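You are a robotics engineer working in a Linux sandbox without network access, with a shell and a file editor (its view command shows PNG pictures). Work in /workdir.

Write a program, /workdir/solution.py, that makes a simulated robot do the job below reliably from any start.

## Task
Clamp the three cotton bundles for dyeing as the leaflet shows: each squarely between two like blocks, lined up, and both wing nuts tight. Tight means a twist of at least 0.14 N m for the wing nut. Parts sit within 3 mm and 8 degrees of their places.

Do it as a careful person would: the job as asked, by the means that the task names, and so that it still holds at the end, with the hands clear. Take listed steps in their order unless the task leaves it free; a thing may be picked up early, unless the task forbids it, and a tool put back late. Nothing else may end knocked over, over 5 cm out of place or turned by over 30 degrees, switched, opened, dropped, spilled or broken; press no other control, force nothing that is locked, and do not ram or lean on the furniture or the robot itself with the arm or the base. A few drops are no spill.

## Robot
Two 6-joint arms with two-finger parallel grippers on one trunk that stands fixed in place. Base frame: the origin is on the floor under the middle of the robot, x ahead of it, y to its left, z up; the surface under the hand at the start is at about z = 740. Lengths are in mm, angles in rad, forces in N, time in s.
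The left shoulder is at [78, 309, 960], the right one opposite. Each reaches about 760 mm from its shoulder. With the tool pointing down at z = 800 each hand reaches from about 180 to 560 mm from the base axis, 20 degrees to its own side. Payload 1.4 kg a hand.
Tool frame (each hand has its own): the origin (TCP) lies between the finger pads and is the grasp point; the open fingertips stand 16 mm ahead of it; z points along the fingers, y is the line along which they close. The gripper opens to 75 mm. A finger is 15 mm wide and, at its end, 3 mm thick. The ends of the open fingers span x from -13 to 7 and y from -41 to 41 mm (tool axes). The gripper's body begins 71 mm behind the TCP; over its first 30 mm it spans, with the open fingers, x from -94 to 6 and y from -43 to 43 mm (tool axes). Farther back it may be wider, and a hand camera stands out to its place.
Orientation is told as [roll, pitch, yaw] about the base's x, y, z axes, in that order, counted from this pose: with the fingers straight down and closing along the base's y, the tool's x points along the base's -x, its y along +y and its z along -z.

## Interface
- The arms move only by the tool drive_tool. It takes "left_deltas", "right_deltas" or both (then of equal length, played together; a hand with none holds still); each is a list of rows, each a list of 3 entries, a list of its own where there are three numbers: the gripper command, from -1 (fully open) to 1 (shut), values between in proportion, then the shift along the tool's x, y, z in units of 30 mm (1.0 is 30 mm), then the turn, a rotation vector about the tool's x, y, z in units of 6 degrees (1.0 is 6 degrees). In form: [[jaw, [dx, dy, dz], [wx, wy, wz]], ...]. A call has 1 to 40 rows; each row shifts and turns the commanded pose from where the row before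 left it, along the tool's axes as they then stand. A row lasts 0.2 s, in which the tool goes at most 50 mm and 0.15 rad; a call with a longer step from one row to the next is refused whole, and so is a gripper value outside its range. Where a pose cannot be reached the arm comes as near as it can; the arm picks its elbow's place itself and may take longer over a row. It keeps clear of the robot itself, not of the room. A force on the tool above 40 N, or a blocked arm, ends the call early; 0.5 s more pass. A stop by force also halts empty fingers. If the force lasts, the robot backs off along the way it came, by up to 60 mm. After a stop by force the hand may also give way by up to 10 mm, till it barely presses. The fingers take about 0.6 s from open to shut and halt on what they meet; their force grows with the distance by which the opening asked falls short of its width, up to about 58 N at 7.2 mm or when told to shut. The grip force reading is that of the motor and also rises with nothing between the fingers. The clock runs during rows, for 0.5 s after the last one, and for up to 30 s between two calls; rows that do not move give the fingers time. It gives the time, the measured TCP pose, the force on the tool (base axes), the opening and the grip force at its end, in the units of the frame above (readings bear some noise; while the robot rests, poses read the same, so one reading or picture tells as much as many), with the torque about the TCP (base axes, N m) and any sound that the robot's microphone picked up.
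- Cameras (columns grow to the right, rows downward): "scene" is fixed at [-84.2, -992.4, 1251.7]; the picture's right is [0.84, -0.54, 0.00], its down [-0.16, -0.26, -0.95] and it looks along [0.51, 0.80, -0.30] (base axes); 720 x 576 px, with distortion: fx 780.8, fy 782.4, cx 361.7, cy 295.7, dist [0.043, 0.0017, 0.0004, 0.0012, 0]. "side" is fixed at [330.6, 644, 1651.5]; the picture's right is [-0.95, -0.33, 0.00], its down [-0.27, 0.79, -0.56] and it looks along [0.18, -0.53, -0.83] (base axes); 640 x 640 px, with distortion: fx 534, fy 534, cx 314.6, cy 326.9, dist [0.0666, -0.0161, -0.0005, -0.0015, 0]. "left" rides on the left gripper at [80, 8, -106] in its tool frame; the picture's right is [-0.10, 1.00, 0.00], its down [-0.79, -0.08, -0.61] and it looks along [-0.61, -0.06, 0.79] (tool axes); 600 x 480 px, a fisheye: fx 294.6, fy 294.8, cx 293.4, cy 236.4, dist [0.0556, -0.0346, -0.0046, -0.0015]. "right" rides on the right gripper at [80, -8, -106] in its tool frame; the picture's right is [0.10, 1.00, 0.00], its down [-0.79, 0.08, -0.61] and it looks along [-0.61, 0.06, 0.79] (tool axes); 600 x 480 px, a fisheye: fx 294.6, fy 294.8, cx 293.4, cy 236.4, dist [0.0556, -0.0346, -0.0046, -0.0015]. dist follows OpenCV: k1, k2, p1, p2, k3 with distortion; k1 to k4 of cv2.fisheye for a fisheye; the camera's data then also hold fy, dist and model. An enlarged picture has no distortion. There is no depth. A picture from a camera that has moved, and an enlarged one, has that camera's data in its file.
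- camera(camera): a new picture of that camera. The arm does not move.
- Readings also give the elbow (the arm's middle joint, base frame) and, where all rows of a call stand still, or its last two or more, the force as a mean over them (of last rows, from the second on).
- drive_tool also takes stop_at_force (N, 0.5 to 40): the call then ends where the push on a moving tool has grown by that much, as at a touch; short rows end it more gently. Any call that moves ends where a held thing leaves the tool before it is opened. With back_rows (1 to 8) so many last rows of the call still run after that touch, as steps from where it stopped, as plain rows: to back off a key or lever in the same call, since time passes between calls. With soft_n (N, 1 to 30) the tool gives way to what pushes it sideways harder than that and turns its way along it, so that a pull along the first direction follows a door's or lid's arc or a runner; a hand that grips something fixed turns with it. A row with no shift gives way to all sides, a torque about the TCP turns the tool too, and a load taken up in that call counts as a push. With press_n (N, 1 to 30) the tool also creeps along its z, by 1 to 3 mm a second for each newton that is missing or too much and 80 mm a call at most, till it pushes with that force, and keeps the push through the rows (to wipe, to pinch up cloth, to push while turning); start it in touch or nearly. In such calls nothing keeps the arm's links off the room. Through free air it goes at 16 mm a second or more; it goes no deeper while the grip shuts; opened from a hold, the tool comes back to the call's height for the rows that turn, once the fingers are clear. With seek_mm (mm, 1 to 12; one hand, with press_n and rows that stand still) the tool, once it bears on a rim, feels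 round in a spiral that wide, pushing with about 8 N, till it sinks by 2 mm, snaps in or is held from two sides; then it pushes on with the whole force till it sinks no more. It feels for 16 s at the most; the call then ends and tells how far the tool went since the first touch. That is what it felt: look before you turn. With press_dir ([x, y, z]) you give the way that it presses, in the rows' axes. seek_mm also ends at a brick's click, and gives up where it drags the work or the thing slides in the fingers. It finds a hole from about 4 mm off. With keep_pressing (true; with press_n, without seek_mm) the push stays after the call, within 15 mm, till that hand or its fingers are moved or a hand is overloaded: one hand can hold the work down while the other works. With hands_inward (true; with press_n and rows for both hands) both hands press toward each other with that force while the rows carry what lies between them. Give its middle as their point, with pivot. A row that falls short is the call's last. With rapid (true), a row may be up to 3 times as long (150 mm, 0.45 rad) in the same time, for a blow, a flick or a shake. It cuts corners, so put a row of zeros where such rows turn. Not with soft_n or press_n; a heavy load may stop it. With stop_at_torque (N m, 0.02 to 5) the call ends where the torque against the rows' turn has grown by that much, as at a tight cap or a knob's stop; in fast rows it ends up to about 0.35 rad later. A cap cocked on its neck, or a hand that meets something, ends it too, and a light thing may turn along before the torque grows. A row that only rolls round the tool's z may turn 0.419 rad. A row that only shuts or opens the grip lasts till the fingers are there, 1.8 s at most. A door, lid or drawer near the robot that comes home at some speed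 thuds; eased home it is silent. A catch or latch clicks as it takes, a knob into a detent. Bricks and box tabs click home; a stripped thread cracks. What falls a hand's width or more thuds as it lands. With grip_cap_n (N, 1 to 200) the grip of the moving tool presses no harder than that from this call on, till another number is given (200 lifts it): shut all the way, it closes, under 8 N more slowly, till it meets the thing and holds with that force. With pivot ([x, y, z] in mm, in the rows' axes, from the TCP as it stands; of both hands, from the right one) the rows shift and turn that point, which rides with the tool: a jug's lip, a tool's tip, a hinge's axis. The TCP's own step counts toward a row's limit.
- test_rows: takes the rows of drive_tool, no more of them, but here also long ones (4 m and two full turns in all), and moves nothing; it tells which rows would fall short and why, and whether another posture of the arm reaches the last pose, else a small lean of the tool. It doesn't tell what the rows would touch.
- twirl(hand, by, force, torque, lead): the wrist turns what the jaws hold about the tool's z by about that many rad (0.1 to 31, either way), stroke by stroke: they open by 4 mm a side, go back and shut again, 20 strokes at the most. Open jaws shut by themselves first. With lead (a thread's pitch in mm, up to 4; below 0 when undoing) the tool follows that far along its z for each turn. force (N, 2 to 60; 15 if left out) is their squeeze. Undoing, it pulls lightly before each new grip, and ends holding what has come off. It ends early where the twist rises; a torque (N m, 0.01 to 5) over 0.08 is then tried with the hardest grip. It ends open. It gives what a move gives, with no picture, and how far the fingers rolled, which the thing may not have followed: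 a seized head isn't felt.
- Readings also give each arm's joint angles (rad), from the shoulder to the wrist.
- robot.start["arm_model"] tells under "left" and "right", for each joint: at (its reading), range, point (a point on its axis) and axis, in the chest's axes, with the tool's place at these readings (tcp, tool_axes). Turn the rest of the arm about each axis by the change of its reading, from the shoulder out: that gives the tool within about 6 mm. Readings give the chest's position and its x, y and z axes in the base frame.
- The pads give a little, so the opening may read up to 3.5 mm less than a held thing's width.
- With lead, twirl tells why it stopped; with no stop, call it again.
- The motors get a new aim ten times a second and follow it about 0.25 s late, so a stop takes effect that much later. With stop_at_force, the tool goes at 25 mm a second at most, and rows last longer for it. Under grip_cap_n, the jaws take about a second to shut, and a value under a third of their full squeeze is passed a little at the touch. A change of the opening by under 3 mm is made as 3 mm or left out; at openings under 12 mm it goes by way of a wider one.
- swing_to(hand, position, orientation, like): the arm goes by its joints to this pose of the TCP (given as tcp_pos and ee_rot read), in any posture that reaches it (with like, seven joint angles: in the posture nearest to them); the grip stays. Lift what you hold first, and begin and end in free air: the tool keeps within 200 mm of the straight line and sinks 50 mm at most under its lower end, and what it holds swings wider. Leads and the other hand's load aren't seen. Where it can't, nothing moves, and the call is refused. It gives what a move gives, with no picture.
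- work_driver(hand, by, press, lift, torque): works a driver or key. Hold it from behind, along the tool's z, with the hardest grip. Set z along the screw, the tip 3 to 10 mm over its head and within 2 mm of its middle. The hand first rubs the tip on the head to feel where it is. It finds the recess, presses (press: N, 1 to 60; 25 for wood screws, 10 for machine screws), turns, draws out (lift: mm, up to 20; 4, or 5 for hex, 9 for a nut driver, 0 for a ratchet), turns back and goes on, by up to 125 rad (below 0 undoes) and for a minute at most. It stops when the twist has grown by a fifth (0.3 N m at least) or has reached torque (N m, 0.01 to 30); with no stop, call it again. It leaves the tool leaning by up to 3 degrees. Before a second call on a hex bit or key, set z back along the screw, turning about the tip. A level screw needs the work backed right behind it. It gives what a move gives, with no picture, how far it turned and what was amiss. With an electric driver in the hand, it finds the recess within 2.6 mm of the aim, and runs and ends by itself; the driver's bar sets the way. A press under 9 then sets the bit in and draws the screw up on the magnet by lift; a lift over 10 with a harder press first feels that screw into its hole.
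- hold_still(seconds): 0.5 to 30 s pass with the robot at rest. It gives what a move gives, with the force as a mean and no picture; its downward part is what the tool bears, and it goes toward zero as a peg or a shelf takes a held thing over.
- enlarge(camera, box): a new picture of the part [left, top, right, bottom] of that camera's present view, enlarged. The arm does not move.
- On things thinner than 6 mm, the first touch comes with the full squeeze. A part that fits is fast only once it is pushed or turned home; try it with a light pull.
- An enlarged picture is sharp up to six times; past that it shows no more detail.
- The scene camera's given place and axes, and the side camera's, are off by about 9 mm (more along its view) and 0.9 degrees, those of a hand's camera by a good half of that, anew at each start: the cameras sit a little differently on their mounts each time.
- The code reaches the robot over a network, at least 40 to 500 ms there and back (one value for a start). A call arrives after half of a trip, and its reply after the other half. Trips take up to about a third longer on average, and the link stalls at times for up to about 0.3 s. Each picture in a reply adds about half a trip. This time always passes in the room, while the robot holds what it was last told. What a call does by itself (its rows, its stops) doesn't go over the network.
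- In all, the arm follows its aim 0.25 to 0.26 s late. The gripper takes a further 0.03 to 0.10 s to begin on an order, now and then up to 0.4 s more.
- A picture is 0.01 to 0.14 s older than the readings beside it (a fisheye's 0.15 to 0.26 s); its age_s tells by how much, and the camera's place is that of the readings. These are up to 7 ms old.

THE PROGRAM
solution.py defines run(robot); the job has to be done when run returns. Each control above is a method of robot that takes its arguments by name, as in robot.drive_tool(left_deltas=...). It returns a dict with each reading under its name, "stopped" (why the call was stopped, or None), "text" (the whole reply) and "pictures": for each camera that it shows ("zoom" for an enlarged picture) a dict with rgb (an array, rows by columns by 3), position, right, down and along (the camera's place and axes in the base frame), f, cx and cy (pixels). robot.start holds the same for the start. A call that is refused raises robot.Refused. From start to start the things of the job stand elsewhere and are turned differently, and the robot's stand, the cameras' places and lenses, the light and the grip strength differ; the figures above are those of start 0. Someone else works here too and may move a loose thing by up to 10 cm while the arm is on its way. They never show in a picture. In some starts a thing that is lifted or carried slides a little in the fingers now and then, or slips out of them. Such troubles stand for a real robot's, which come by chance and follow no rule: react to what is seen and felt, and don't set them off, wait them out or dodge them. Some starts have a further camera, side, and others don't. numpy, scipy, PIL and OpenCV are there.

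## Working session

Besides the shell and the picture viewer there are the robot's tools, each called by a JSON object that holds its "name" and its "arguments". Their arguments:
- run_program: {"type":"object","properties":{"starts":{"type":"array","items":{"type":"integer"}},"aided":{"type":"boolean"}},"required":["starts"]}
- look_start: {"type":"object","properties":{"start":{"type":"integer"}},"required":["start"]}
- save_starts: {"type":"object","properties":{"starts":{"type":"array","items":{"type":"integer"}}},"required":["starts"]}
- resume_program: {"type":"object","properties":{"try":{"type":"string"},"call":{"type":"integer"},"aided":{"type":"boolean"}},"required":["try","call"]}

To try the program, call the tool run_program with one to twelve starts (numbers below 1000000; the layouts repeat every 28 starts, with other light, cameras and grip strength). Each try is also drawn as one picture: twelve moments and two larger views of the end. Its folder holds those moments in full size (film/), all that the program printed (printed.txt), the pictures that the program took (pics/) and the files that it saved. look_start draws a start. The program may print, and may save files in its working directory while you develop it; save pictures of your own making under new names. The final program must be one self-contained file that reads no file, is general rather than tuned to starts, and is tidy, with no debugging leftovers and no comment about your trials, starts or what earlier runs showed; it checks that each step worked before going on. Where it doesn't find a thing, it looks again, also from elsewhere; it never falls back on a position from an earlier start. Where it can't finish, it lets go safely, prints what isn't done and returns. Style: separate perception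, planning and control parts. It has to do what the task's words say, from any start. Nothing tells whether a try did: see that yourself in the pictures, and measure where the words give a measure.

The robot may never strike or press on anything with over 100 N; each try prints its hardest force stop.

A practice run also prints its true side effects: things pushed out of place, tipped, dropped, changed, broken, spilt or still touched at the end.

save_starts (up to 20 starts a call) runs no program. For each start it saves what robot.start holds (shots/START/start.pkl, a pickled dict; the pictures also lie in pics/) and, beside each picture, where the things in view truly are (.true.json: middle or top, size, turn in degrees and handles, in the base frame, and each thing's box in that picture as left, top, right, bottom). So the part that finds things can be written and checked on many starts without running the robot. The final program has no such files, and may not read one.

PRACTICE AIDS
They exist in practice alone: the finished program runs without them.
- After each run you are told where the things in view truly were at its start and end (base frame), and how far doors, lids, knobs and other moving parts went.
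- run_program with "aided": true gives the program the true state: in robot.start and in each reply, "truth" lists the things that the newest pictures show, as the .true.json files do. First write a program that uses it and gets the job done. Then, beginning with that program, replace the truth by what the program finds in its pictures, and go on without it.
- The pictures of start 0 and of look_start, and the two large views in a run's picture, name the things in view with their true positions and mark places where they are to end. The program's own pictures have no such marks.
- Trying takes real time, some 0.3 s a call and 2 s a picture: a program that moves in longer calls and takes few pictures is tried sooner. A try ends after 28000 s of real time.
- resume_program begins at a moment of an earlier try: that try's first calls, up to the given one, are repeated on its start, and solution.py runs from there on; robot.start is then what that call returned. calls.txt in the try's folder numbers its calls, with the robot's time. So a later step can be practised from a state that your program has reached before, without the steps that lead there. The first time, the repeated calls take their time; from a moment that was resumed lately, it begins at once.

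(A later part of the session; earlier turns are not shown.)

View /workdir/m.png

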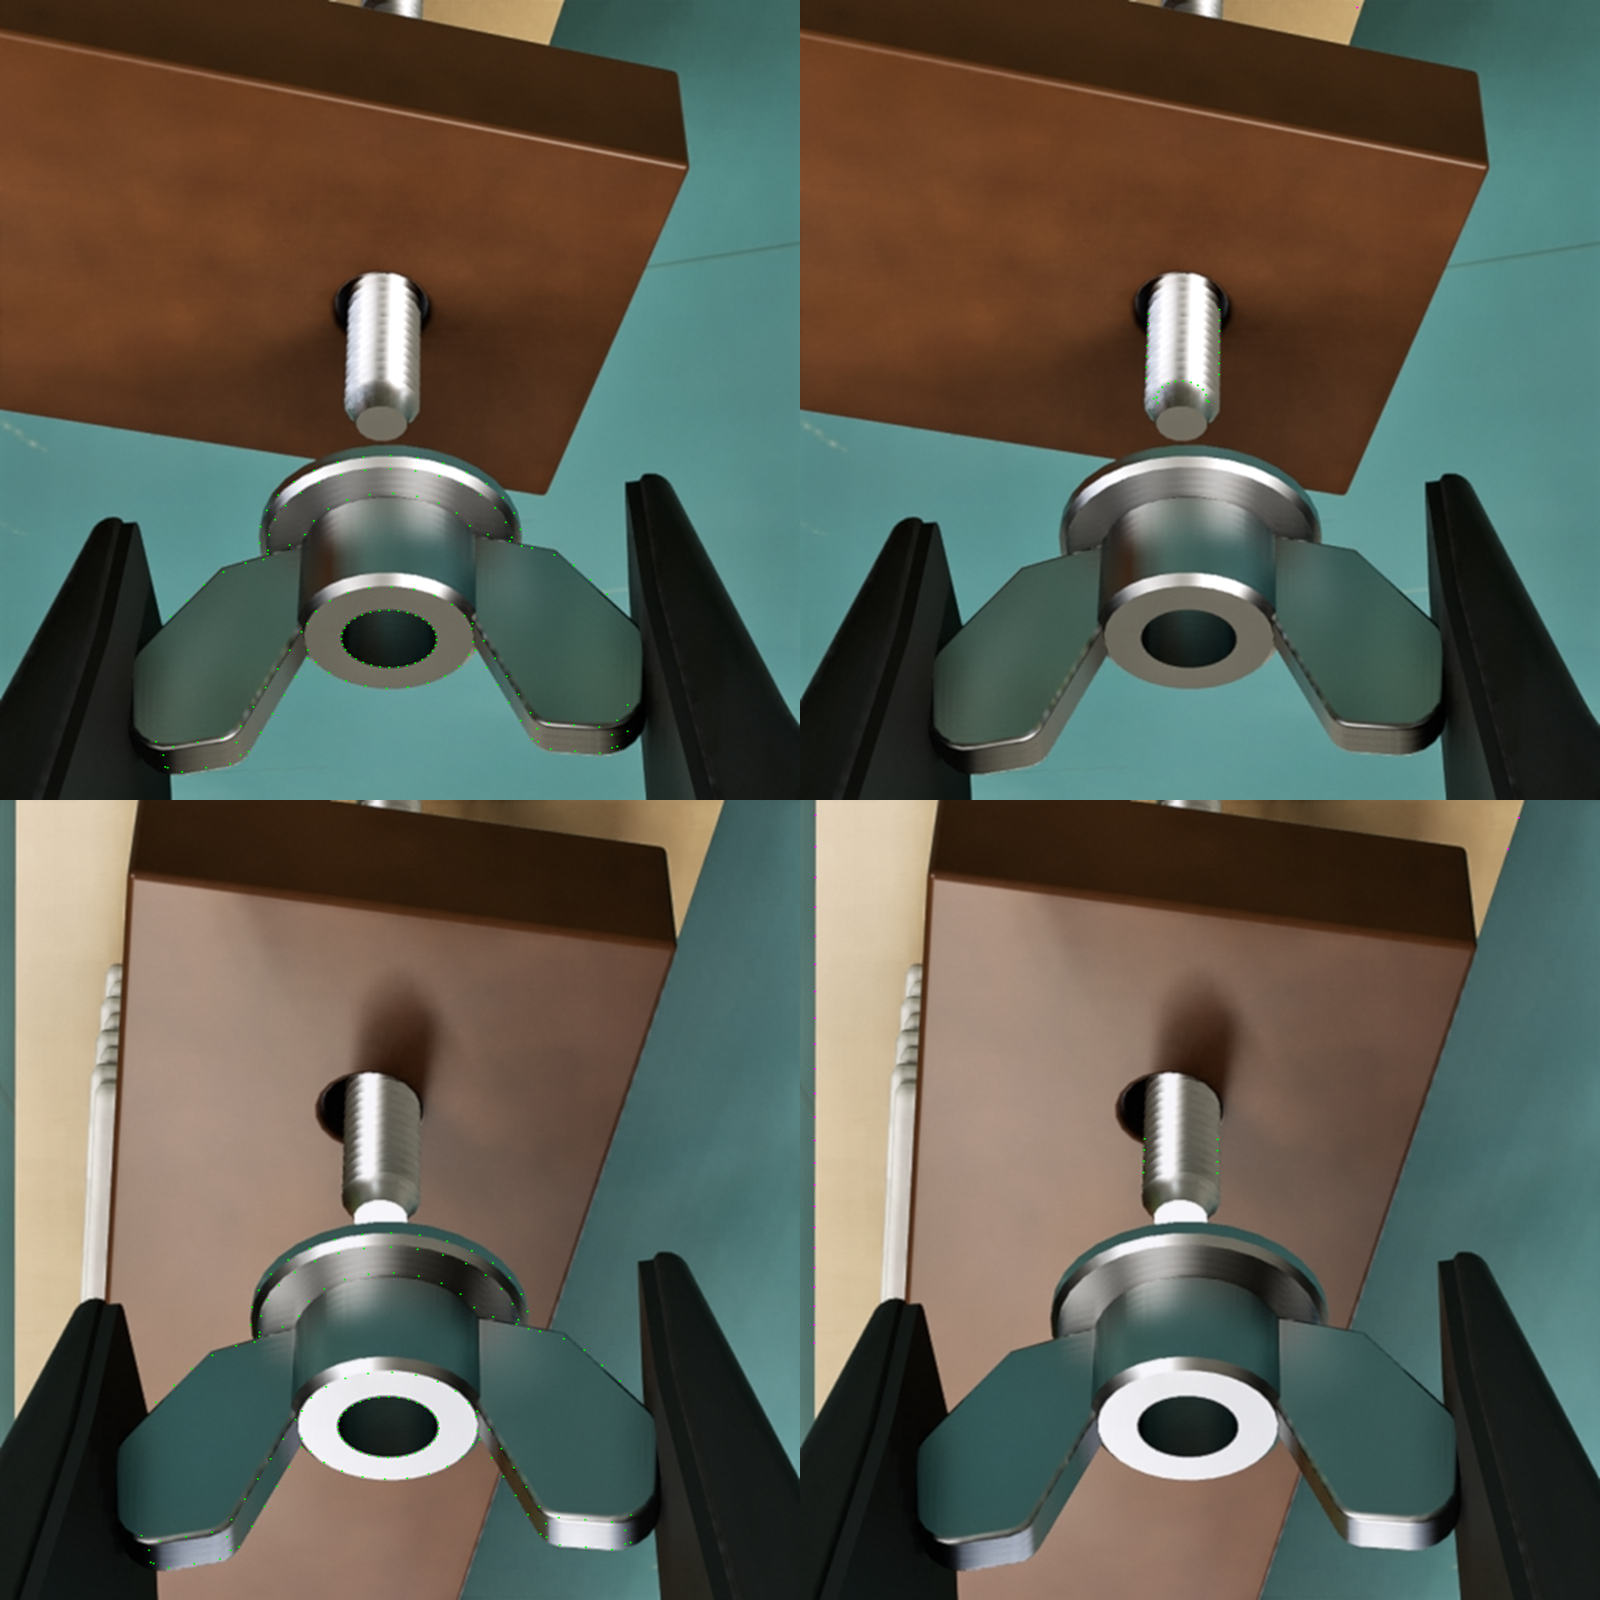

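```bash
cd /workdir/dev; wc -l *.py; cat p0_geometry.py p1_shapes.py
```

```text
    11 build.py
    40 common.py
    22 e1.py
    34 e2.py
    22 e3.py
    23 e4.py
     4 ed.py
    22 fitview.py
     7 g1.py
    26 g10.py
    42 g11.py
    31 g12.py
    33 g2.py
    21 g3.py
    12 g4.py
    28 g5.py
    32 g6.py
     9 g7.py
     7 g8.py
    40 g9.py
    25 kin.py
    24 lib.py
     2 m_bar.py
    30 m_nut.py
     9 m_slab.py
    14 m_track.py
    12 mont.py
   115 p0_geometry.py
   191 p1_shapes.py
   307 p2_vision.py
   243 p3_arm.py
   197 p4_scene.py
   281 p5_plan.py
   100 p6_control.py
   336 p7_job.py
     6 pics.py
    20 t_barsize.py
    36 t_cam.py
    17 t_draw.py
    13 t_leaf.py
    40 t_plan.py
    43 t_replay.py
    18 t_resid.py
    27 t_size.py
    12 t_watch.py
   103 tail.py
    45 v0.py
  2732 total
"""Clamp three cotton bundles between like resist blocks, as the dye clamp's leaflet shows.

The file has five parts: geometry, shapes of the parts, perception, planning and control,
and the job itself.  Lengths are in mm, angles in rad; a pose is a 4 x 4 matrix.
"""
import functools
import itertools
import math
from dataclasses import dataclass, field

import cv2
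import numpy as np
from scipy.ndimage import gaussian_filter1d
from scipy.spatial import ConvexHull
from scipy.spatial.transform import Rotation

# ======================================================================================
# Geometry
# ======================================================================================

TABLE_Z = 740.0
DEG = math.pi / 180
FINGERS_DOWN = np.diag([-1.0, 1.0, -1.0])


def rotation(vector):
    return cv2.Rodrigues(np.asarray(vector, float))[0]


def rotation_vector(matrix):
    return Rotation.from_matrix(matrix).as_rotvec()


def pose(rot=None, position=(0, 0, 0)):
    out = np.eye(4)
    if rot is not None:
        out[:3, :3] = rot
    out[:3, 3] = position
    return out


def shift(x=0.0, y=0.0, z=0.0):
    return pose(None, (x, y, z))


def turn(x=0.0, y=0.0, z=0.0):
    return pose(rotation((x, y, z)))


def level_pose(x, y, z, yaw):
    return pose(rotation((0, 0, yaw)), (x, y, z))


def tool_pose(position, yaw, pitch=0.0):
    """The tool heading along yaw, its fingers raised forward from straight down by pitch."""
    return pose(rotation((0, 0, yaw)) @ rotation((0, -pitch, 0)) @ FINGERS_DOWN, position)


def inverse(t):
    return pose(t[:3, :3].T, -t[:3, :3].T @ t[:3, 3])


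def apply(t, points):
    return np.asarray(points, float) @ t[:3, :3].T + t[:3, 3]


def twist_pose(twist):
    return pose(rotation(twist[3:]), twist[:3])


def twist_between(a, b):
    """The shift and turn, in a's axes, that lead from pose a to pose b."""
    step = inverse(a) @ b
    return np.r_[step[:3, 3], rotation_vector(step[:3, :3])]


def adjoint(t):
    """The matrix that takes a twist in the axes of pose t to the axes in which t is given."""
    out = np.zeros((6, 6))
    out[:3, :3] = out[3:, 3:] = t[:3, :3]
    out[:3, 3:] = np.cross(t[:3, 3], t[:3, :3].T).T
    return out


def blend(a, b, share):
    return a @ twist_pose(twist_between(a, b) * share)


def yaw_of(t):
    return math.atan2(t[1, 0], t[0, 0])


def tilt_of(t):
    return math.acos(min(1.0, abs(t[2, 2])))


def wrap(angle, period=2 * math.pi):
    return (angle + period / 2) % period - period / 2


def heading(yaw):
    return np.array([math.cos(yaw), math.sin(yaw), 0.0])


def length(vector):
    return float(np.linalg.norm(vector))


def nearest(points, others):
    return float(np.linalg.norm(points[:, None] - others, axis=2).min())


def unit(vectors):
    return vectors / (np.linalg.norm(vectors, axis=-1, keepdims=True) + 1e-12)



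# ======================================================================================
# Shapes
# ======================================================================================

class Solid:
    """A convex body with sample points along its edges; a bevel takes so much off the sharp ones."""

    def __init__(self, vertices, spacing=2.5, bevel=0.0):
        self.vertices = np.asarray(vertices, float)
        hull = ConvexHull(self.vertices)
        self.planes = np.unique(hull.equations.round(5), axis=0)
        points, tangents, normals = [], [], []
        for face, (corners, neighbours) in enumerate(zip(hull.simplices, hull.neighbors)):
            for k, other in enumerate(neighbours):
                pair = hull.equations[[face, other], :3]
                if other < face or pair[0] @ pair[1] > 0.99999:
                    continue
                a, b = self.vertices[np.delete(corners, k)]
                count = max(1, round(length(b - a) / spacing))
                points += [a + (b - a) * (i + 0.5) / count for i in range(count)]
                tangents += [unit(b - a)] * count
                normals += [pair] * count
        self.points, self.tangents, self.normals = map(np.array, (points, tangents, normals))
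        self.sharp = (self.normals[:, 0] * self.normals[:, 1]).sum(1) < 0.75
        self.points -= bevel * unit(self.normals.sum(1)) * self.sharp[:, None]

    def keep_edges(self, kept):
        self.points, self.tangents, self.normals, self.sharp = (
            rows[kept] for rows in (self.points, self.tangents, self.normals, self.sharp))

    def distance(self, points):
        """About how far the points lie outside; negative inside."""
        return (points @ self.planes[:, :3].T + self.planes[:, 3]).max(-1)

    def hides(self, eye, points, margin):
        """Which of the lines of sight from the eye to the points pass through the body."""
        at_eye = self.planes[:, :3] @ eye + self.planes[:, 3] - margin
        slope = (points - eye) @ self.planes[:, :3].T
        cross = -at_eye / np.where(np.abs(slope) < 1e-9, 1e-9, slope)
        enter = np.where(slope < 0, cross, 0).max(1)
        leave = np.where(slope >= 0, cross, 1).min(1)
        return enter < np.minimum(leave, 1)


def polygon(corners, radius, centre=(0, 0), phase=0.0):
    angles = phase + np.arange(corners) * 2 * math.pi / corners
    return np.c_[np.cos(angles), np.sin(angles)] * radius + centre


def circle(radius, centre=(0, 0), corners=32):
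    return polygon(corners, radius * (1 + 4 / corners ** 2), centre)


def rectangle(x, y, centre=(0, 0)):
    return np.array([(x, y), (-x, y), (-x, -y), (x, -y)]) / 2 + centre


def triangle(side, centre=(0, 0)):
    return polygon(3, side / math.sqrt(3), centre, math.pi / 2)


def loft(lower, bottom, upper, top, spacing=2.5, bevel=0.0):
    return Solid([(*corner, bottom) for corner in lower] + [(*corner, top) for corner in upper], spacing, bevel)


def prism(outline, bottom, top, spacing=2.5, bevel=0.0):
    return loft(outline, bottom, outline, top, spacing, bevel)


def rim(outline, z, spacing=2.5):
    """Rows of point and tangent along the rim of a recess in an upper face."""
    solid = prism(outline, z - 5, z, spacing)
    return np.c_[solid.points, solid.tangents][solid.points[:, 2] > z - 1e-6]


@dataclass(eq=False)
class Shape:
    """A kind of thing.  A part's origin is the middle of its underside."""
    name: str
    solids: list
    symmetry: float = 2 * math.pi        # the least turn about z that leaves it alike
    rims: list = field(default_factory=list)
    rods: list = field(default_factory=list)        # upright steel: x, y, bottom, top, radius
    coloured: int = 1                    # so many of the solids have the thing's own colour
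    outline_only: bool = False           # the edges between its own faces cannot be made out

    def __post_init__(self):
        self.bodies = self.solids + [prism(circle(r, (x, y), 8), bottom, top) for x, y, bottom, top, r in self.rods]
        self.corners = np.vstack([body.vertices for body in self.bodies])
        self.points = np.vstack([body.points for body in self.bodies])
        self.height = float(self.corners[:, 2].max())
        self.radius = float(np.linalg.norm(self.corners[:, :2], axis=1).max())

    def edges(self, eye):
        """Rows for the edges seen from the eye: point, tangent, way out of the outline, rod's radius."""
        rows = [np.c_[points, np.zeros((len(points), 4))] for points in self.rims]
        for index, solid in enumerate(self.solids):
            facing = np.einsum('nk,nfk->nf', unit(eye - solid.points), solid.normals)
            outline = (facing > 0).sum(1) == 1
            outward = solid.normals.sum(1) * outline[:, None] * (index < self.coloured)
            seen = outline | (solid.sharp & (facing.min(1) > 0.08) & (not self.outline_only))
            rows.append(np.c_[solid.points, solid.tangents, outward, np.zeros(len(seen))][seen])
        rows = np.vstack(rows)
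        if len(self.bodies) > 1:
            rows = rows[~self.hides(eye, rows[:, :3])]
        rods = [(x, y, z, 0, 0, 1, 0, 0, 0, r) for x, y, bottom, top, r in self.rods
                for z in np.arange(bottom + 5, top - 3, 2.0)]
        return np.vstack([rows, np.reshape(rods, (-1, 10))])

    def likenesses(self):
        """Turns about z that leave the shape alike; eighteen for a round one."""
        step = max(self.symmetry, math.pi / 9)
        return [turn(z=k * step) for k in range(round(2 * math.pi / step))]

    def turned_like(self, place, wanted):
        """The shape at this place, under the pose that is turned most nearly like the wanted one."""
        angle = yaw_of(inverse(place) @ wanted)
        return place @ turn(z=angle - wrap(angle, self.symmetry))

    def hides(self, eye, points, margin=-0.2):
        return np.any([body.hides(eye, points, margin) for body in self.bodies], axis=0)

    def distance(self, points):
        return np.min([body.distance(points) for body in self.bodies], axis=0)


BOARD_TOP, POCKET_FLOOR, STUD_TOP = 16.0, 12.0, 87.5
STUDS = (-130.0, 130.0)
POCKETS = {'round': (-76.0, 0.0), 'square': (0.0, 0.0), 'triangle': (76.0, -4.0)}
WING = [(4.8, 1.15), (12.55, 4.8), (18.0, 11.6), (18.0, 14.6), (14.95, 19.35), (10.05, 18.6), (4.8, 7.85)]
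BAR_TOP = 76.0


def stud_end(x):
    """What stands out of the bar."""
    shank = prism(circle(2.85, (x, 0), 20), BAR_TOP, STUD_TOP - 1.8, 1.2)
    shank.keep_edges(np.abs(shank.tangents[:, 2]) > 0.5)
    tip = loft(circle(2.85, (x, 0), 20), STUD_TOP - 1.8, circle(1.95, (x, 0), 20), STUD_TOP)
    tip.keep_edges(tip.points[:, 2] > STUD_TOP - 1.5)
    return [shank, tip]


BASE = Shape(
    'base',
    [prism(rectangle(300, 72), 1, BOARD_TOP, 4)] + stud_end(STUDS[0]) + stud_end(STUDS[1]),
    rims=[rim(circle(19.6, POCKETS['round']), BOARD_TOP),
          rim(rectangle(34.4, 34.4, POCKETS['square']), BOARD_TOP, 3),
          rim(triangle(45.6, POCKETS['triangle']), BOARD_TOP, 3)],
    rods=[(x, 0, BOARD_TOP, BAR_TOP, 2.9) for x in STUDS])
BLOCKS = [Shape('round', [prism(circle(18.85, corners=48), 0, 16, bevel=0.3)], DEG),
          Shape('square', [prism(rectangle(33.6, 33.6), 0, 16, bevel=0.4)], math.pi / 2),
          Shape('triangle', [prism(triangle(43.3), 0, 16, bevel=0.5)], 2 * math.pi / 3)]
BUNDLE = Shape('bundle', [prism(rectangle(52, 52), 0, 20, bevel=0.5)], math.pi / 2, outline_only=True)
BAR = Shape('bar', [prism(rectangle(300, 40), 0, 12, 3, bevel=0.45)], math.pi,
            [rim(circle(3.7, (x, 0), 20), 12) for x in STUDS])
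NUT = Shape(
    'nut',
    [loft(circle(9.5), 1.4, circle(8.85), 2.05, 1.8), loft(circle(6.4, corners=24), 2.1, circle(5.88, corners=24), 10, 1.6)]
    + [Solid([(side * x, y, z) for x, z in WING for y in (-1.55, 1.55)], 1.6) for side in (-1, 1)],
    math.pi, [rim(circle(3.32), 10)], coloured=0)

# Cuts through a finger in the tool's frame: z, back x, front x, thickness.
FINGER = [(16.0, -6.5, 6.5, 2.5), (-12.8, -31.8, 7.8, 6.3), (-51.0, -65.0, 9.0, 21.3)]
FINGER_ROOT = [(-12.8, -38.0, 7.8, 6.3), (-42.0, -96.0, 9.0, 20.0), (-70.0, -96.0, 9.0, 26.0)]
WIDEST_OPENING = 75
PALM = Shape('palm', [prism(rectangle(107, 130, (-42.5, 0)), -102, -58, 12)])
WRIST_AND_CAMERA = [prism(rectangle(90, 80, (-44, 0)), -200, -102, 20), prism(rectangle(30, 46, (86, 0)), -127, -94, 10)]


def finger_solids(opening, cuts, spacing):
    return [Solid([(x, side * (opening / 2 + y), z) for z, back, front, thickness in pair
                   for x in (back, front) for y in (0, thickness)], spacing)
            for side in (-1, 1) for pair in zip(cuts, cuts[1:])]


@functools.lru_cache(maxsize=None)
def finger_shape(opening):
    """Both fingers as the hand's camera sees them, in the tool's frame."""
    solids = finger_solids(opening, FINGER, 2.5)
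    for solid in solids:
        solid.keep_edges(np.abs(solid.points[:, 2] - FINGER[1][0]) > 0.1)
    return Shape('finger', solids, coloured=len(solids), outline_only=True)


@functools.lru_cache(maxsize=None)
def gripper_shape(opening):
    """The room that the whole hand takes, in the tool's frame."""
    fingers = finger_solids(opening, FINGER[:2], 7) + finger_solids(opening, FINGER_ROOT, 14)
    return Shape('gripper', fingers + PALM.solids + WRIST_AND_CAMERA)
```

```bash
cd /workdir/dev; cat p2_vision.py
```

```text
# ======================================================================================
# Perception: fitting shapes to pictures
# ======================================================================================

def ramp(value, low, high):
    return np.clip((value - low) / (high - low), 0, 1)


def colour_share(rgb, name):
    """How much each pixel looks like the named kind of part, or like the table (0 to 1)."""
    r, g, b = np.moveaxis(rgb, -1, 0)
    top = rgb.max(-1) + 8
    if name == 'table':
        return ramp((np.minimum(g, b) - r) / top, 0.08, 0.20) * ramp((b - g) / top, 0.36, 0.24)
    if name == 'round':
        return ramp((r - g) / top, 0.15, 0.45) * ramp((g - b) / (np.abs(r - b) + 8), 0.22, 0.12)
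    if name == 'square':
        return ramp((np.minimum(r, g) - b) / top, 0.28, 0.42) * ramp((r - g) / top, 0.32, 0.22)
    if name == 'triangle':
        return ramp((b - np.maximum(r, g)) / top, 0.16, 0.34)
    if name == 'bundle':
        return ramp((top - 8 - rgb.min(-1)) / top, 0.22, 0.10) * ramp(top, 70, 110)
    if name == 'bar':
        return ramp((r - g) / top, 0.03, 0.18) * ramp((g - b) / (np.abs(r - b) + 4), 0.03, 0.13)
    if name == 'finger':
        return ramp(top, 75, 45)
    if name == 'base':
        return ramp((r - g) / top, -0.14, -0.04) * ramp(top, 50, 80)
    return 1 - colour_share(rgb, 'table')


def sample(image, uv):
    uv = np.ascontiguousarray(uv, np.float32)
    return cv2.remap(image, uv[..., 0], uv[..., 1], cv2.INTER_LINEAR, borderMode=cv2.BORDER_REPLICATE)


class View:
    """A picture with its lens.  Whatever stands in `screens` hides the things behind it."""

    def __init__(self, picture):
        self.rgb = np.asarray(picture['rgb'], np.float32)
        self.focal = np.array([picture['f'], picture.get('fy', picture['f'])])
        self.centre = np.array([picture['cx'], picture['cy']])
        self.fisheye = picture['dist'] if picture.get('model') == 'fisheye' else None
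        self.size = np.array(self.rgb.shape[1::-1])
        axes = np.column_stack([picture['right'], picture['down'], picture['along']])
        self.pose = pose(Rotation.from_matrix(axes).as_matrix(), picture['position'])
        self.screens = []                # (shape, pose in the camera's frame, margin)
        self.depth_error = 0.0           # of a distance told from a thing's size, as a share of it
        self._shares = {}

    def _fisheye_radius(self, angle):
        return angle * np.polyval([*self.fisheye[::-1], 1.0], angle * angle)

    def pixels(self, points):
        """Pixels of points given in the camera's frame."""
        if self.fisheye is None:
            return points[..., :2] / np.maximum(points[..., 2:], 1e-3) * self.focal + self.centre
        radius = np.hypot(points[..., 0], points[..., 1]) + 1e-9
        angle = np.minimum(np.arctan2(radius, points[..., 2]), 1.25)
        return points[..., :2] * (self._fisheye_radius(angle) / radius)[..., None] * self.focal + self.centre

    def rays(self, uv):
        flat = (np.asarray(uv, float) - self.centre) / self.focal
        if self.fisheye is None:
            return unit(np.concatenate([flat, np.ones_like(flat[..., :1])], -1))
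        angles = np.linspace(0, 1.25, 200)
        angle = np.interp(np.linalg.norm(flat, axis=-1), self._fisheye_radius(angles), angles)
        return np.concatenate([unit(flat) * np.sin(angle)[..., None], np.cos(angle)[..., None]], -1)

    def on_level(self, uv, z):
        """Where in the room the pixels' lines of sight come down to the height z."""
        rays = self.rays(uv) @ self.pose[:3, :3].T
        return self.pose[:3, 3] + rays * ((z - self.pose[2, 3]) / np.minimum(rays[..., 2:], -1e-3))

    def scale(self, point):
        """Pixels to a millimetre at a point in the camera's frame."""
        return self.focal[0] / length(point)

    def shows(self, points, border=4):
        """Which of the points in the camera's frame lie in the picture and are not hidden."""
        uv = self.pixels(points)
        seen = ((uv >= border) & (uv < self.size - border)).all(1) & (unit(points)[:, 2] > 0.5)
        for shape, place, margin in self.screens:
            back = inverse(place)
            seen &= ~shape.hides(back[:3, 3], apply(back, points), margin)
        return seen

    def share(self, name):
        if name not in self._shares:
            self._shares[name] = colour_share(cv2.GaussianBlur(self.rgb, (0, 0), 0.8), name)
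        return self._shares[name]


@dataclass
class Edges:
    """The edge points of a shape that a view shows; normals point outward on the outline."""
    points: np.ndarray
    uv: np.ndarray
    normals: np.ndarray
    outline: np.ndarray
    half_widths: np.ndarray              # in pixels, where a point is the middle of a rod
    shown: float                         # their share of all the edges that face the camera


def project_edges(view, shape, place):
    rows = shape.edges(inverse(place)[:3, 3])
    seen = view.shows(apply(place, rows[:, :3]))
    points, tangents, outward, radii = np.split(rows[seen], (3, 6, 9), axis=1)
    in_camera = apply(place, points)
    uv = view.pixels(in_camera)
    along = unit(view.pixels(apply(place, points + 0.1 * tangents)) - uv)
    normals = along[:, ::-1] * (1, -1)
    side = ((view.pixels(apply(place, points + 0.1 * outward)) - uv) * normals).sum(1)
    normals[side < 0] *= -1
    sideways = unit(np.cross(in_camera, tangents @ place[:3, :3].T))
    half_widths = np.abs(((view.pixels(in_camera + radii * sideways) - uv) * normals).sum(1))
    return Edges(points, uv, normals, outward.any(1), half_widths, float(seen.mean()))


def colour_slope(view, uv, normals, offsets):
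    """The colour along each normal at evenly spaced offsets, and its rate of change."""
    line = uv[:, None] + normals[:, None] * offsets[:, None]
    along = (normals[:, ::-1] * (1, -1))[:, None]
    profile = sum(sample(view.rgb, line + k * along) for k in (-1.2, 0, 1.2)) / 3
    step = offsets[1] - offsets[0]
    return profile, gaussian_filter1d(profile, 0.8 / step, axis=1, order=1) / step


def edge_strength(view, uv, normals, offsets):
    profile, slope = colour_slope(view, uv, normals, offsets)
    return np.linalg.norm(slope, axis=2) * np.sqrt(150 / (profile.max(2) + 25))


def rod_strength(view, uv, normals, half_widths, offsets):
    """How well a grey strip of the given width on a coloured ground fits at each offset."""
    def colour_at(across):
        line = uv[:, None] + normals[:, None] * (offsets + across[:, None])[..., None]
        along = (normals[:, ::-1] * (1, -1))[:, None]
        rgb = sum(sample(view.rgb, line + k * along) for k in (-1.5, 0, 1.5)) / 3
        return (rgb - rgb.mean(2, keepdims=True)) / (rgb.mean(2, keepdims=True) + 60)

    gap = 0.8 + 0.15 * half_widths
    steps = []
    for side in (-1, 1):
        inner, outer = (np.linalg.norm(colour_at(side * (0.93 * half_widths + k * gap)), axis=2) for k in (-1, 1))
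        steps.append(np.maximum(outer - inner, 0))
    return gaussian_filter1d(150 * np.sqrt(steps[0] * steps[1]), 1.5, axis=1)


def find_edges(view, shape, edges, reach):
    """The offset along its normal to the picture's edge for each edge point, and its weight."""
    offsets = np.arange(-reach - 2, reach + 2.01, 0.5)
    strength = edge_strength(view, edges.uv, edges.normals, offsets)
    rods = edges.half_widths > 0
    if rods.any():
        strength[rods] = rod_strength(view, edges.uv[rods], edges.normals[rods], edges.half_widths[rods], offsets)
    peaks = (strength >= np.roll(strength, 1, 1)) & (strength > np.roll(strength, -1, 1))
    peaks &= np.abs(offsets) <= reach
    merit = np.minimum(strength, 12 + 0.25 * strength) * peaks
    if edges.outline.any():
        line = edges.uv[:, None] + edges.normals[:, None] * offsets[:, None]
        inner, outer = (sample(view.share(shape.name), line + k * edges.normals[:, None]) for k in (-2.5, 2.5))
        merit *= np.where(edges.outline[:, None], 0.3 + np.clip(inner - outer, -0.25, 0.7), 1)
    best = np.argmax(merit * np.exp(-(offsets / reach) ** 2), axis=1).clip(1, len(offsets) - 2)
    rows = np.arange(len(best))
    a, b, c = (strength[rows, best + k] for k in (-1, 0, 1))
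    fine = np.clip(0.5 * (a - c) / np.minimum(a - 2 * b + c, -1e-6), -1, 1)
    return offsets[best] + 0.5 * fine, ramp(merit[rows, best], 1.5, 8)


@dataclass
class Fit:
    """A shape's pose in a camera's frame, and what the picture says of a small twist from there."""
    place: np.ndarray
    support: float                       # the share of its edge points that lie on an edge
    shown: float
    information: np.ndarray
    pull: np.ndarray                     # the information times the twist that the picture asks for

    def blur(self, covariance):
        """Allow for a further error of the fit."""
        damping = np.linalg.inv(np.eye(6) + self.information @ covariance)
        self.information, self.pull = damping @ self.information, damping @ self.pull


def edge_jacobian(view, edges, place):
    """The edge points' pixels, and how they move with a twist and with a swelling of the outline."""
    uv = view.pixels(apply(place, edges.points))
    slopes = np.stack([((view.pixels(apply(place, edges.points + 0.05 * axis)) - uv) * edges.normals).sum(1)
                       for axis in np.eye(3)], 1) / 0.05
    return uv, np.c_[slopes, np.cross(edges.points, slopes), edges.outline]


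def shared_error(view, edges, place, grain):
    """The covariance of the error that blur and glare give to a fit, however many points it has."""
    middle = edges.points.mean(0)
    sight = middle - inverse(place)[:3, 3]
    angle = 2.5 * grain / np.ptp(edges.uv, axis=0).max()
    covariance = np.diag([(0.7 * grain / view.scale(sight)) ** 2] * 3 + [angle ** 2] * 3)
    covariance[:3, :3] += np.outer(sight, sight) * (angle ** 2 + view.depth_error ** 2)
    return adjoint(shift(*middle)) @ covariance @ adjoint(shift(*middle)).T


def refine(view, shape, place, anchor, doubt, reach):
    """Fit the shape's edges to the picture's; `doubt` is the covariance about `anchor`, in its axes."""
    prior = np.linalg.inv(doubt)
    for reach in [*np.geomspace(reach, 2.5, 2 + int(2.5 * math.log(reach / 2.5))), 2.0]:
        edges = project_edges(view, shape, place)
        if len(edges.uv) < 12:
            return Fit(place, 0.0, edges.shown, np.zeros((6, 6)), np.zeros(6))
        grain = 0.3 + 0.08 * view.scale(apply(place, edges.points).mean(0))
        offsets, weights = find_edges(view, shape, edges, reach)
        targets = edges.uv + offsets[:, None] * edges.normals
        swelling = 0.0
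        for scale in (0.6 * reach, 0.35 * reach, 0.3 * reach):
            uv, jacobian = edge_jacobian(view, edges, place)
            misses = ((targets - uv) * edges.normals).sum(1)
            trust = weights / (1 + ((misses - swelling * edges.outline) / max(scale, grain)) ** 2)
            weighted = jacobian * trust[:, None] / (4 * grain ** 2)
            full, pull = weighted.T @ jacobian, weighted.T @ misses
            stiffness = full[6, 6] + 1 / grain ** 2
            information = full[:6, :6] - np.outer(full[6, :6], full[6, :6]) / stiffness
            reduced = pull[:6] - full[6, :6] * pull[6] / stiffness
            step = np.linalg.solve(information + prior, reduced + prior @ twist_between(place, anchor))
            swelling = (pull[6] - full[6, :6] @ step) / stiffness
            place = place @ twist_pose(step)
    close = np.exp(-((misses - swelling * edges.outline) / (0.5 + 2 * grain)) ** 2)
    fit = Fit(place, float(np.mean(weights * close)), edges.shown, information, reduced - information @ step)
    fit.blur(shared_error(view, edges, place, grain))
    return fit


def slide_to_match(view, shape, place, reach):
    """Slide the shape across the picture by up to `reach` pixels; gives the best score and pose."""
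    edges = project_edges(view, shape, place)
    if len(edges.uv) < 12:
        return -1.0, place
    some = np.flatnonzero(edges.half_widths == 0)[::max(1, len(edges.uv) // 110)]
    uv, normals, outline = edges.uv[some], edges.normals[some], edges.outline[some]
    step = max(1.0, reach / 20)
    grid = np.arange(-reach, reach + 0.01, step)
    slides = np.stack(np.meshgrid(grid, grid), -1).reshape(-1, 2)
    at = uv[:, None] + slides
    gap = (1.0 + step) * normals[:, None]
    across = np.linalg.norm(sample(view.rgb, at + gap) - sample(view.rgb, at - gap), axis=2)
    gap = gap[..., ::-1] * (1, -1)
    along = np.linalg.norm(sample(view.rgb, at + gap) - sample(view.rgb, at - gap), axis=2)
    score = ramp(across - along, 4, 40).mean(0)
    if outline.any():
        at, gap = at[outline], (2.0 + step) * normals[outline, None]
        share = view.share(shape.name)
        score += (sample(share, at - gap) - sample(share, at + gap)).mean(0)
    score *= 1 - 0.1 * (slides ** 2).sum(1) / reach ** 2
    best = int(np.argmax(score))
    middle = uv.mean(0)
    before, after = view.rays([middle, middle + slides[best]])
    distance = length(apply(place, edges.points).mean(0))
    return float(score[best]), shift(*(after - before) * distance) @ place


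def match(view, shape, expected, doubt):
    """The best fit of the shape about its expected pose in the camera's frame."""
    scale = view.scale(expected[:3, 3])
    slide = np.clip(3.5 * scale * math.sqrt(np.linalg.eigvalsh(doubt[:3, :3])[-1]), 5, 130)
    yaw_range = min(2.5 * math.sqrt(doubt[5, 5]), shape.symmetry / 2)
    count = int(yaw_range / max(5 / (scale * shape.radius), 0.05 if shape.radius > 60 else 0.2) + 0.5)
    slid = [slide_to_match(view, shape, expected @ turn(z=yaw), slide)
            for yaw in np.linspace(-yaw_range, yaw_range, 2 * count + 3)[1:-1]]
    turning = math.sqrt(np.trace(doubt[3:5, 3:5]) + min(doubt[5, 5], 0.05 ** 2))
    reach = np.clip(scale * shape.radius * 2 * turning + slide / 15, 4, 20)
    fits = [refine(view, shape, place, expected, 4 * doubt, reach)
            for _, place in sorted(slid, key=lambda s: -s[0])[:3]]
    return max(fits, key=lambda fit: fit.support)


def colour_match(view, shape, place):
    """How far the shape's upper face, or else all that lies inside its outline, has the shape's colour."""
    points = shape.solids[0].points
    middle, matches = points.mean(0), []
    for inside in (points[points[:, 2] > points[:, 2].max() - 0.1] * (0.8, 0.8, 1), middle + 0.8 * (points - middle)):
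        inside = apply(place, inside)
        inside = inside[view.shows(inside)]
        if shape.coloured and len(inside):
            matches.append(float(sample(view.share(shape.name), view.pixels(inside)[None]).mean()))
    return max(matches, default=1.0)


def patches(view, shape):
    """Poses in the room for the patches that have the shape's colour and size and lie on the table."""
    mask = (view.share(shape.name) > 0.5).astype(np.uint8)
    if shape is NUT:
        mask = cv2.morphologyEx(mask, cv2.MORPH_CLOSE, np.ones((3, 3)))
    else:
        mask = cv2.morphologyEx(mask, cv2.MORPH_OPEN, np.ones((7, 7) if shape is BASE else (3, 3)))
    long, short = np.sort(np.ptp(shape.corners[:, :2], axis=0))[::-1]
    least = 0.4 if shape is NUT else 0.75
    count, labels, stats, _ = cv2.connectedComponentsWithStats(mask)
    for label in np.flatnonzero(stats[1:, cv2.CC_STAT_AREA] >= 25) + 1:
        patch = (labels == label).astype(np.uint8)
        around = cv2.dilate(patch, np.ones((11, 11))) > cv2.dilate(patch, np.ones((5, 5)))
        ground = view.on_level(np.argwhere(patch)[:, ::-1], TABLE_Z + 12)
        middle, sides, angle = cv2.minAreaRect(ground[:, :2].astype(np.float32))
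        if (view.share('table')[around].mean() > 0.45
                and least * long < max(sides) < 1.2 * long + 35 and least * short < min(sides) < 1.2 * short + 35):
            yield level_pose(*middle, TABLE_Z, angle * DEG + (math.pi / 2 if sides[1] > sides[0] else 0))
```

```bash
cd /workdir/dev; cat p4_scene.py
```

```text
# ======================================================================================
# Perception: looking with the hands' cameras
# ======================================================================================

GOOD_SUPPORT = 0.5
FISHEYE_SIZE = np.array([600, 480])


def flat_on_table(place):
    return level_pose(*place[:2, 3], TABLE_Z, yaw_of(place))


class Scene:
    """All that is known of the arms, the table and the parts, and the ways to learn more."""

    def __init__(self, robot):
        self.robot = robot
        self.estimate = Estimate()
        self.arms = [Arm(name, self.estimate, robot.start) for name in ('left', 'right')]
        kinds = BLOCKS * 2 + [BUNDLE] * 3 + [BAR, BASE] + [NUT] * 2
        self.parts = [Part(shape, self.estimate) for shape in kinds]
        self.base, self.bar = (self.parts[kinds.index(shape)] for shape in (BASE, BAR))
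        self.table_outline = np.zeros((0, 2), np.float32)

    def standing(self, *but):
        """The parts whose places are known and that no hand holds."""
        return [part for part in self.parts if part.found and not isinstance(part.holder, Arm) and part not in but]

    def room_on_table(self, point):
        """How far a point lies inside the table's edge."""
        return cv2.pointPolygonTest(self.table_outline, (float(point[0]), float(point[1])), True)

    # ---------------------------------------------------------------- pictures

    def _view(self, arm, reply):
        view = View(next(iter(reply['pictures'].values())))
        view.arm = arm
        return view

    def wide_view(self, arm):
        return self._view(arm, self.robot.camera(camera=arm.name))

    def close_view(self, arm, points, border):
        """An enlarged picture that holds the points in the room, with so many pixels about them."""
        uv = arm.fisheye.pixels(apply(inverse(arm.pose @ arm.camera_in_tool().value), points))
        half = np.clip(np.ptp(uv, axis=0).max() / 2 + border, 50, 160)
        middle = np.clip((uv.min(0) + uv.max(0)) / 2, half, FISHEYE_SIZE - half)
        box = [int(side) for side in (*(middle - half), *(middle + half))]
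        return self._view(arm, self.robot.enlarge(camera=arm.name, box=box))

    def _stage(self, view, part=None):
        """Give the view its present best pose, and as screens all that may hide the part."""
        tool = inverse(view.arm.camera_in_tool().value)
        view.pose = view.arm.pose @ inverse(tool)
        view.screens = [(finger_shape(round(view.arm.opening)), tool, 1.5), (PALM, tool, 2.0)]
        view.screens += [(gripper_shape(round(arm.opening)), inverse(view.pose) @ arm.pose, 3.0)
                         for arm in self.arms if arm is not view.arm]
        for other in self.parts:
            if part is not None and other.found and other is not part:
                margin = 1.5 if other.position[2] > part.position[2] + 3 else -0.5
                view.screens.append((other.shape, inverse(view.pose) @ other.pose, margin))

    def _in_camera(self, view, part):
        if part.holder is view.arm:
            return view.arm.camera_in_tool().inverse() @ part.local.uncertain()
        return (view.arm.uncertain() @ view.arm.camera_in_tool()).inverse() @ part.uncertain()

    # ---------------------------------------------------------------- measuring

    def calibrate_camera(self, arm):
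        """Learn from the open fingers where the camera sits on the hand."""
        view = self._view(arm, self.robot.enlarge(camera=arm.name, box=[170, 120, 430, 380]))
        expected = arm.camera_in_tool().inverse()
        view.screens = [(PALM, expected.value, 8.0)]
        fit = max((match(view, finger_shape(WIDEST_OPENING), shift(z=depth) @ expected.value, self.estimate.doubt(expected))
                   for depth in (0, -5, 5, -10, 10, -15, 15)), key=lambda fit: fit.support)
        arm.calibrated = fit.support > 0.7
        if arm.calibrated:
            self.estimate.absorb(expected, fit)

    def shown(self, view, part):
        """The share of the part's edges that the view should show."""
        self._stage(view, part)
        return project_edges(view, part.shape, inverse(view.pose) @ part.pose).shown

    def _fit(self, view, part, known=np.zeros((6, 6))):
        self._stage(view, part)
        expected = self._in_camera(view, part)
        doubt = np.linalg.inv(np.linalg.inv(self.estimate.doubt(expected)) + known)
        fit = match(view, part.shape, expected.value, doubt)
        if (fit.shown < 0.12 and part.shape.radius < 60) or colour_match(view, part.shape, fit.place) < 0.35:
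            fit.support = 0.0
        return fit

    def measure(self, view, part):
        """Look for the part about where it is thought to be, and learn from it if it is there."""
        fit = self._fit(view, part)
        if fit.support < GOOD_SUPPORT:
            return False
        if self.estimate.weigh(self._in_camera(view, part), fit)[2] > 4.5:
            part.local.loosen(2 * part.play())
            fit = max(self._fit(view, part), fit, key=lambda fit: fit.support)
        self.estimate.absorb(self._in_camera(view, part), fit)
        return True

    def _adopt(self, view, part, guesses):
        """Give the part the place of a patch, if its shape fits there."""
        before, fits = part.pose, []
        for guess in guesses:
            part.put(None, guess, ON_TABLE)
            sight = unit(apply(inverse(guess), view.pose[:3, 3]))
            known = np.diag([0, 0, 0, 0, 0, (3 * DEG) ** -2 if part.shape.radius > 60 else 0.0])
            known[:3, :3] = (np.eye(3) - np.outer(sight, sight)) / 4 ** 2
            fits.append(self._fit(view, part, known))
        fit = max(fits, key=lambda fit: fit.support)
        if fit.support < GOOD_SUPPORT + 0.1 or fit.shown < 0.7:
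            part.put(None, before, ON_TABLE)
            return False
        part.put(None, flat_on_table(view.pose @ fit.place), ON_TABLE)
        self.estimate.absorb(self._in_camera(view, part), fit)
        part.found = True
        return True

    def _taken(self, view, place):
        """Whether a known part stands at this place or hides it."""
        point = place[:3, 3] + (0, 0, 10)
        for other in (part for part in self.parts if part.found):
            back = inverse(other.pose)
            if other.shape.hides(apply(back, view.pose[:3, 3]), apply(back, [point]), 7.0)[0]:
                return True
        return False

    def discover(self, view):
        """Search a wide view for the parts whose places are not known."""
        for shape in BLOCKS + [BUNDLE, BAR, BASE, NUT]:
            missing = [part for part in self.parts if part.shape is shape and not part.found]
            self._stage(view)
            for place in list(patches(view, shape))[:6] if missing else []:
                self._stage(view)
                clear = view.shows(apply(inverse(view.pose), [place[:3, 3]]))[0]
                if not missing or not clear or self._taken(view, place) or length(place[:3, 3] - view.pose[:3, 3]) > 560:
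                    continue
                part = min(missing, key=lambda part: length(part.position - place[:3, 3]))
                source = self.close_view(view.arm, [place[:3, 3] + (0, 0, 10)], 50) if shape is NUT else view
                if self._adopt(source, part, [place, place @ turn(z=math.pi)] if shape is BASE else [place]):
                    missing.remove(part)

    def _note_table(self, view):
        self._stage(view)
        mask = cv2.erode((view.share('table') > 0.7).astype(np.uint8), np.ones((7, 7)))
        _, labels, stats, _ = cv2.connectedComponentsWithStats(mask)
        large = np.isin(labels, np.flatnonzero(stats[1:, cv2.CC_STAT_AREA] > 3000) + 1)
        ground = view.on_level(np.argwhere(large)[::7, ::-1], TABLE_Z)
        ground = ground[np.linalg.norm(ground - view.pose[:3, 3], axis=1) < 500, :2].astype(np.float32)
        if len(ground):
            self.table_outline = cv2.convexHull(np.vstack([self.table_outline, ground]))[:, 0]

    def measure_closely(self, arm, part, points=None):
        """Measure the part in an enlarged picture of it, or of these points in the room."""
        if points is None:
            points = apply(part.pose, part.shape.corners)
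        return self.measure(self.close_view(arm, points, 14), part)

    def measure_ends(self, arm, bar):
        """Measure the base and the bar over it, in an enlarged picture of each end."""
        box = np.array([(x, y, z) for x in (-30, 30) for y, z in ((-36, 0), (36, 0), (0, 130))])
        eye = apply(arm.pose, arm.lens[:3, 3])
        for x in sorted(STUDS, key=lambda x: length(apply(self.base.pose, (x, 0, 0)) - eye)):
            view = self.close_view(arm, apply(self.base.pose, box + (x, 0, 0)), 6)
            view.depth_error = 0.02
            for part in (self.base, bar):
                self.measure(view, part)

    def scan(self, arm):
        """Take a wide view: follow up the parts on the table, note which are gone, find missing ones.

        Gives the parts that were seen.
        """
        view = self.wide_view(arm)
        seen = []
        for part in sorted(self.standing(), key=lambda part: length(part.position - arm.pose[:3, 3]) - part.shape.radius):
            shown = self.shown(view, part)
            distance = length(part.position - view.pose[:3, 3])
            if part.holder is not None or shown < (0.12 if part is self.base else 0.3) or distance > (260 if part.shape is NUT else 480):
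                continue
            if self.measure(view, part):
                seen.append(part)
            elif shown > 0.75 and distance < 380 and part.shape is not NUT:
                part.found = False
        unknown = [part for part in self.parts if not part.found]
        self.discover(view)
        seen += [part for part in unknown if part.found]
        if len(seen) > 1:
            self._note_table(view)
        return seen
```

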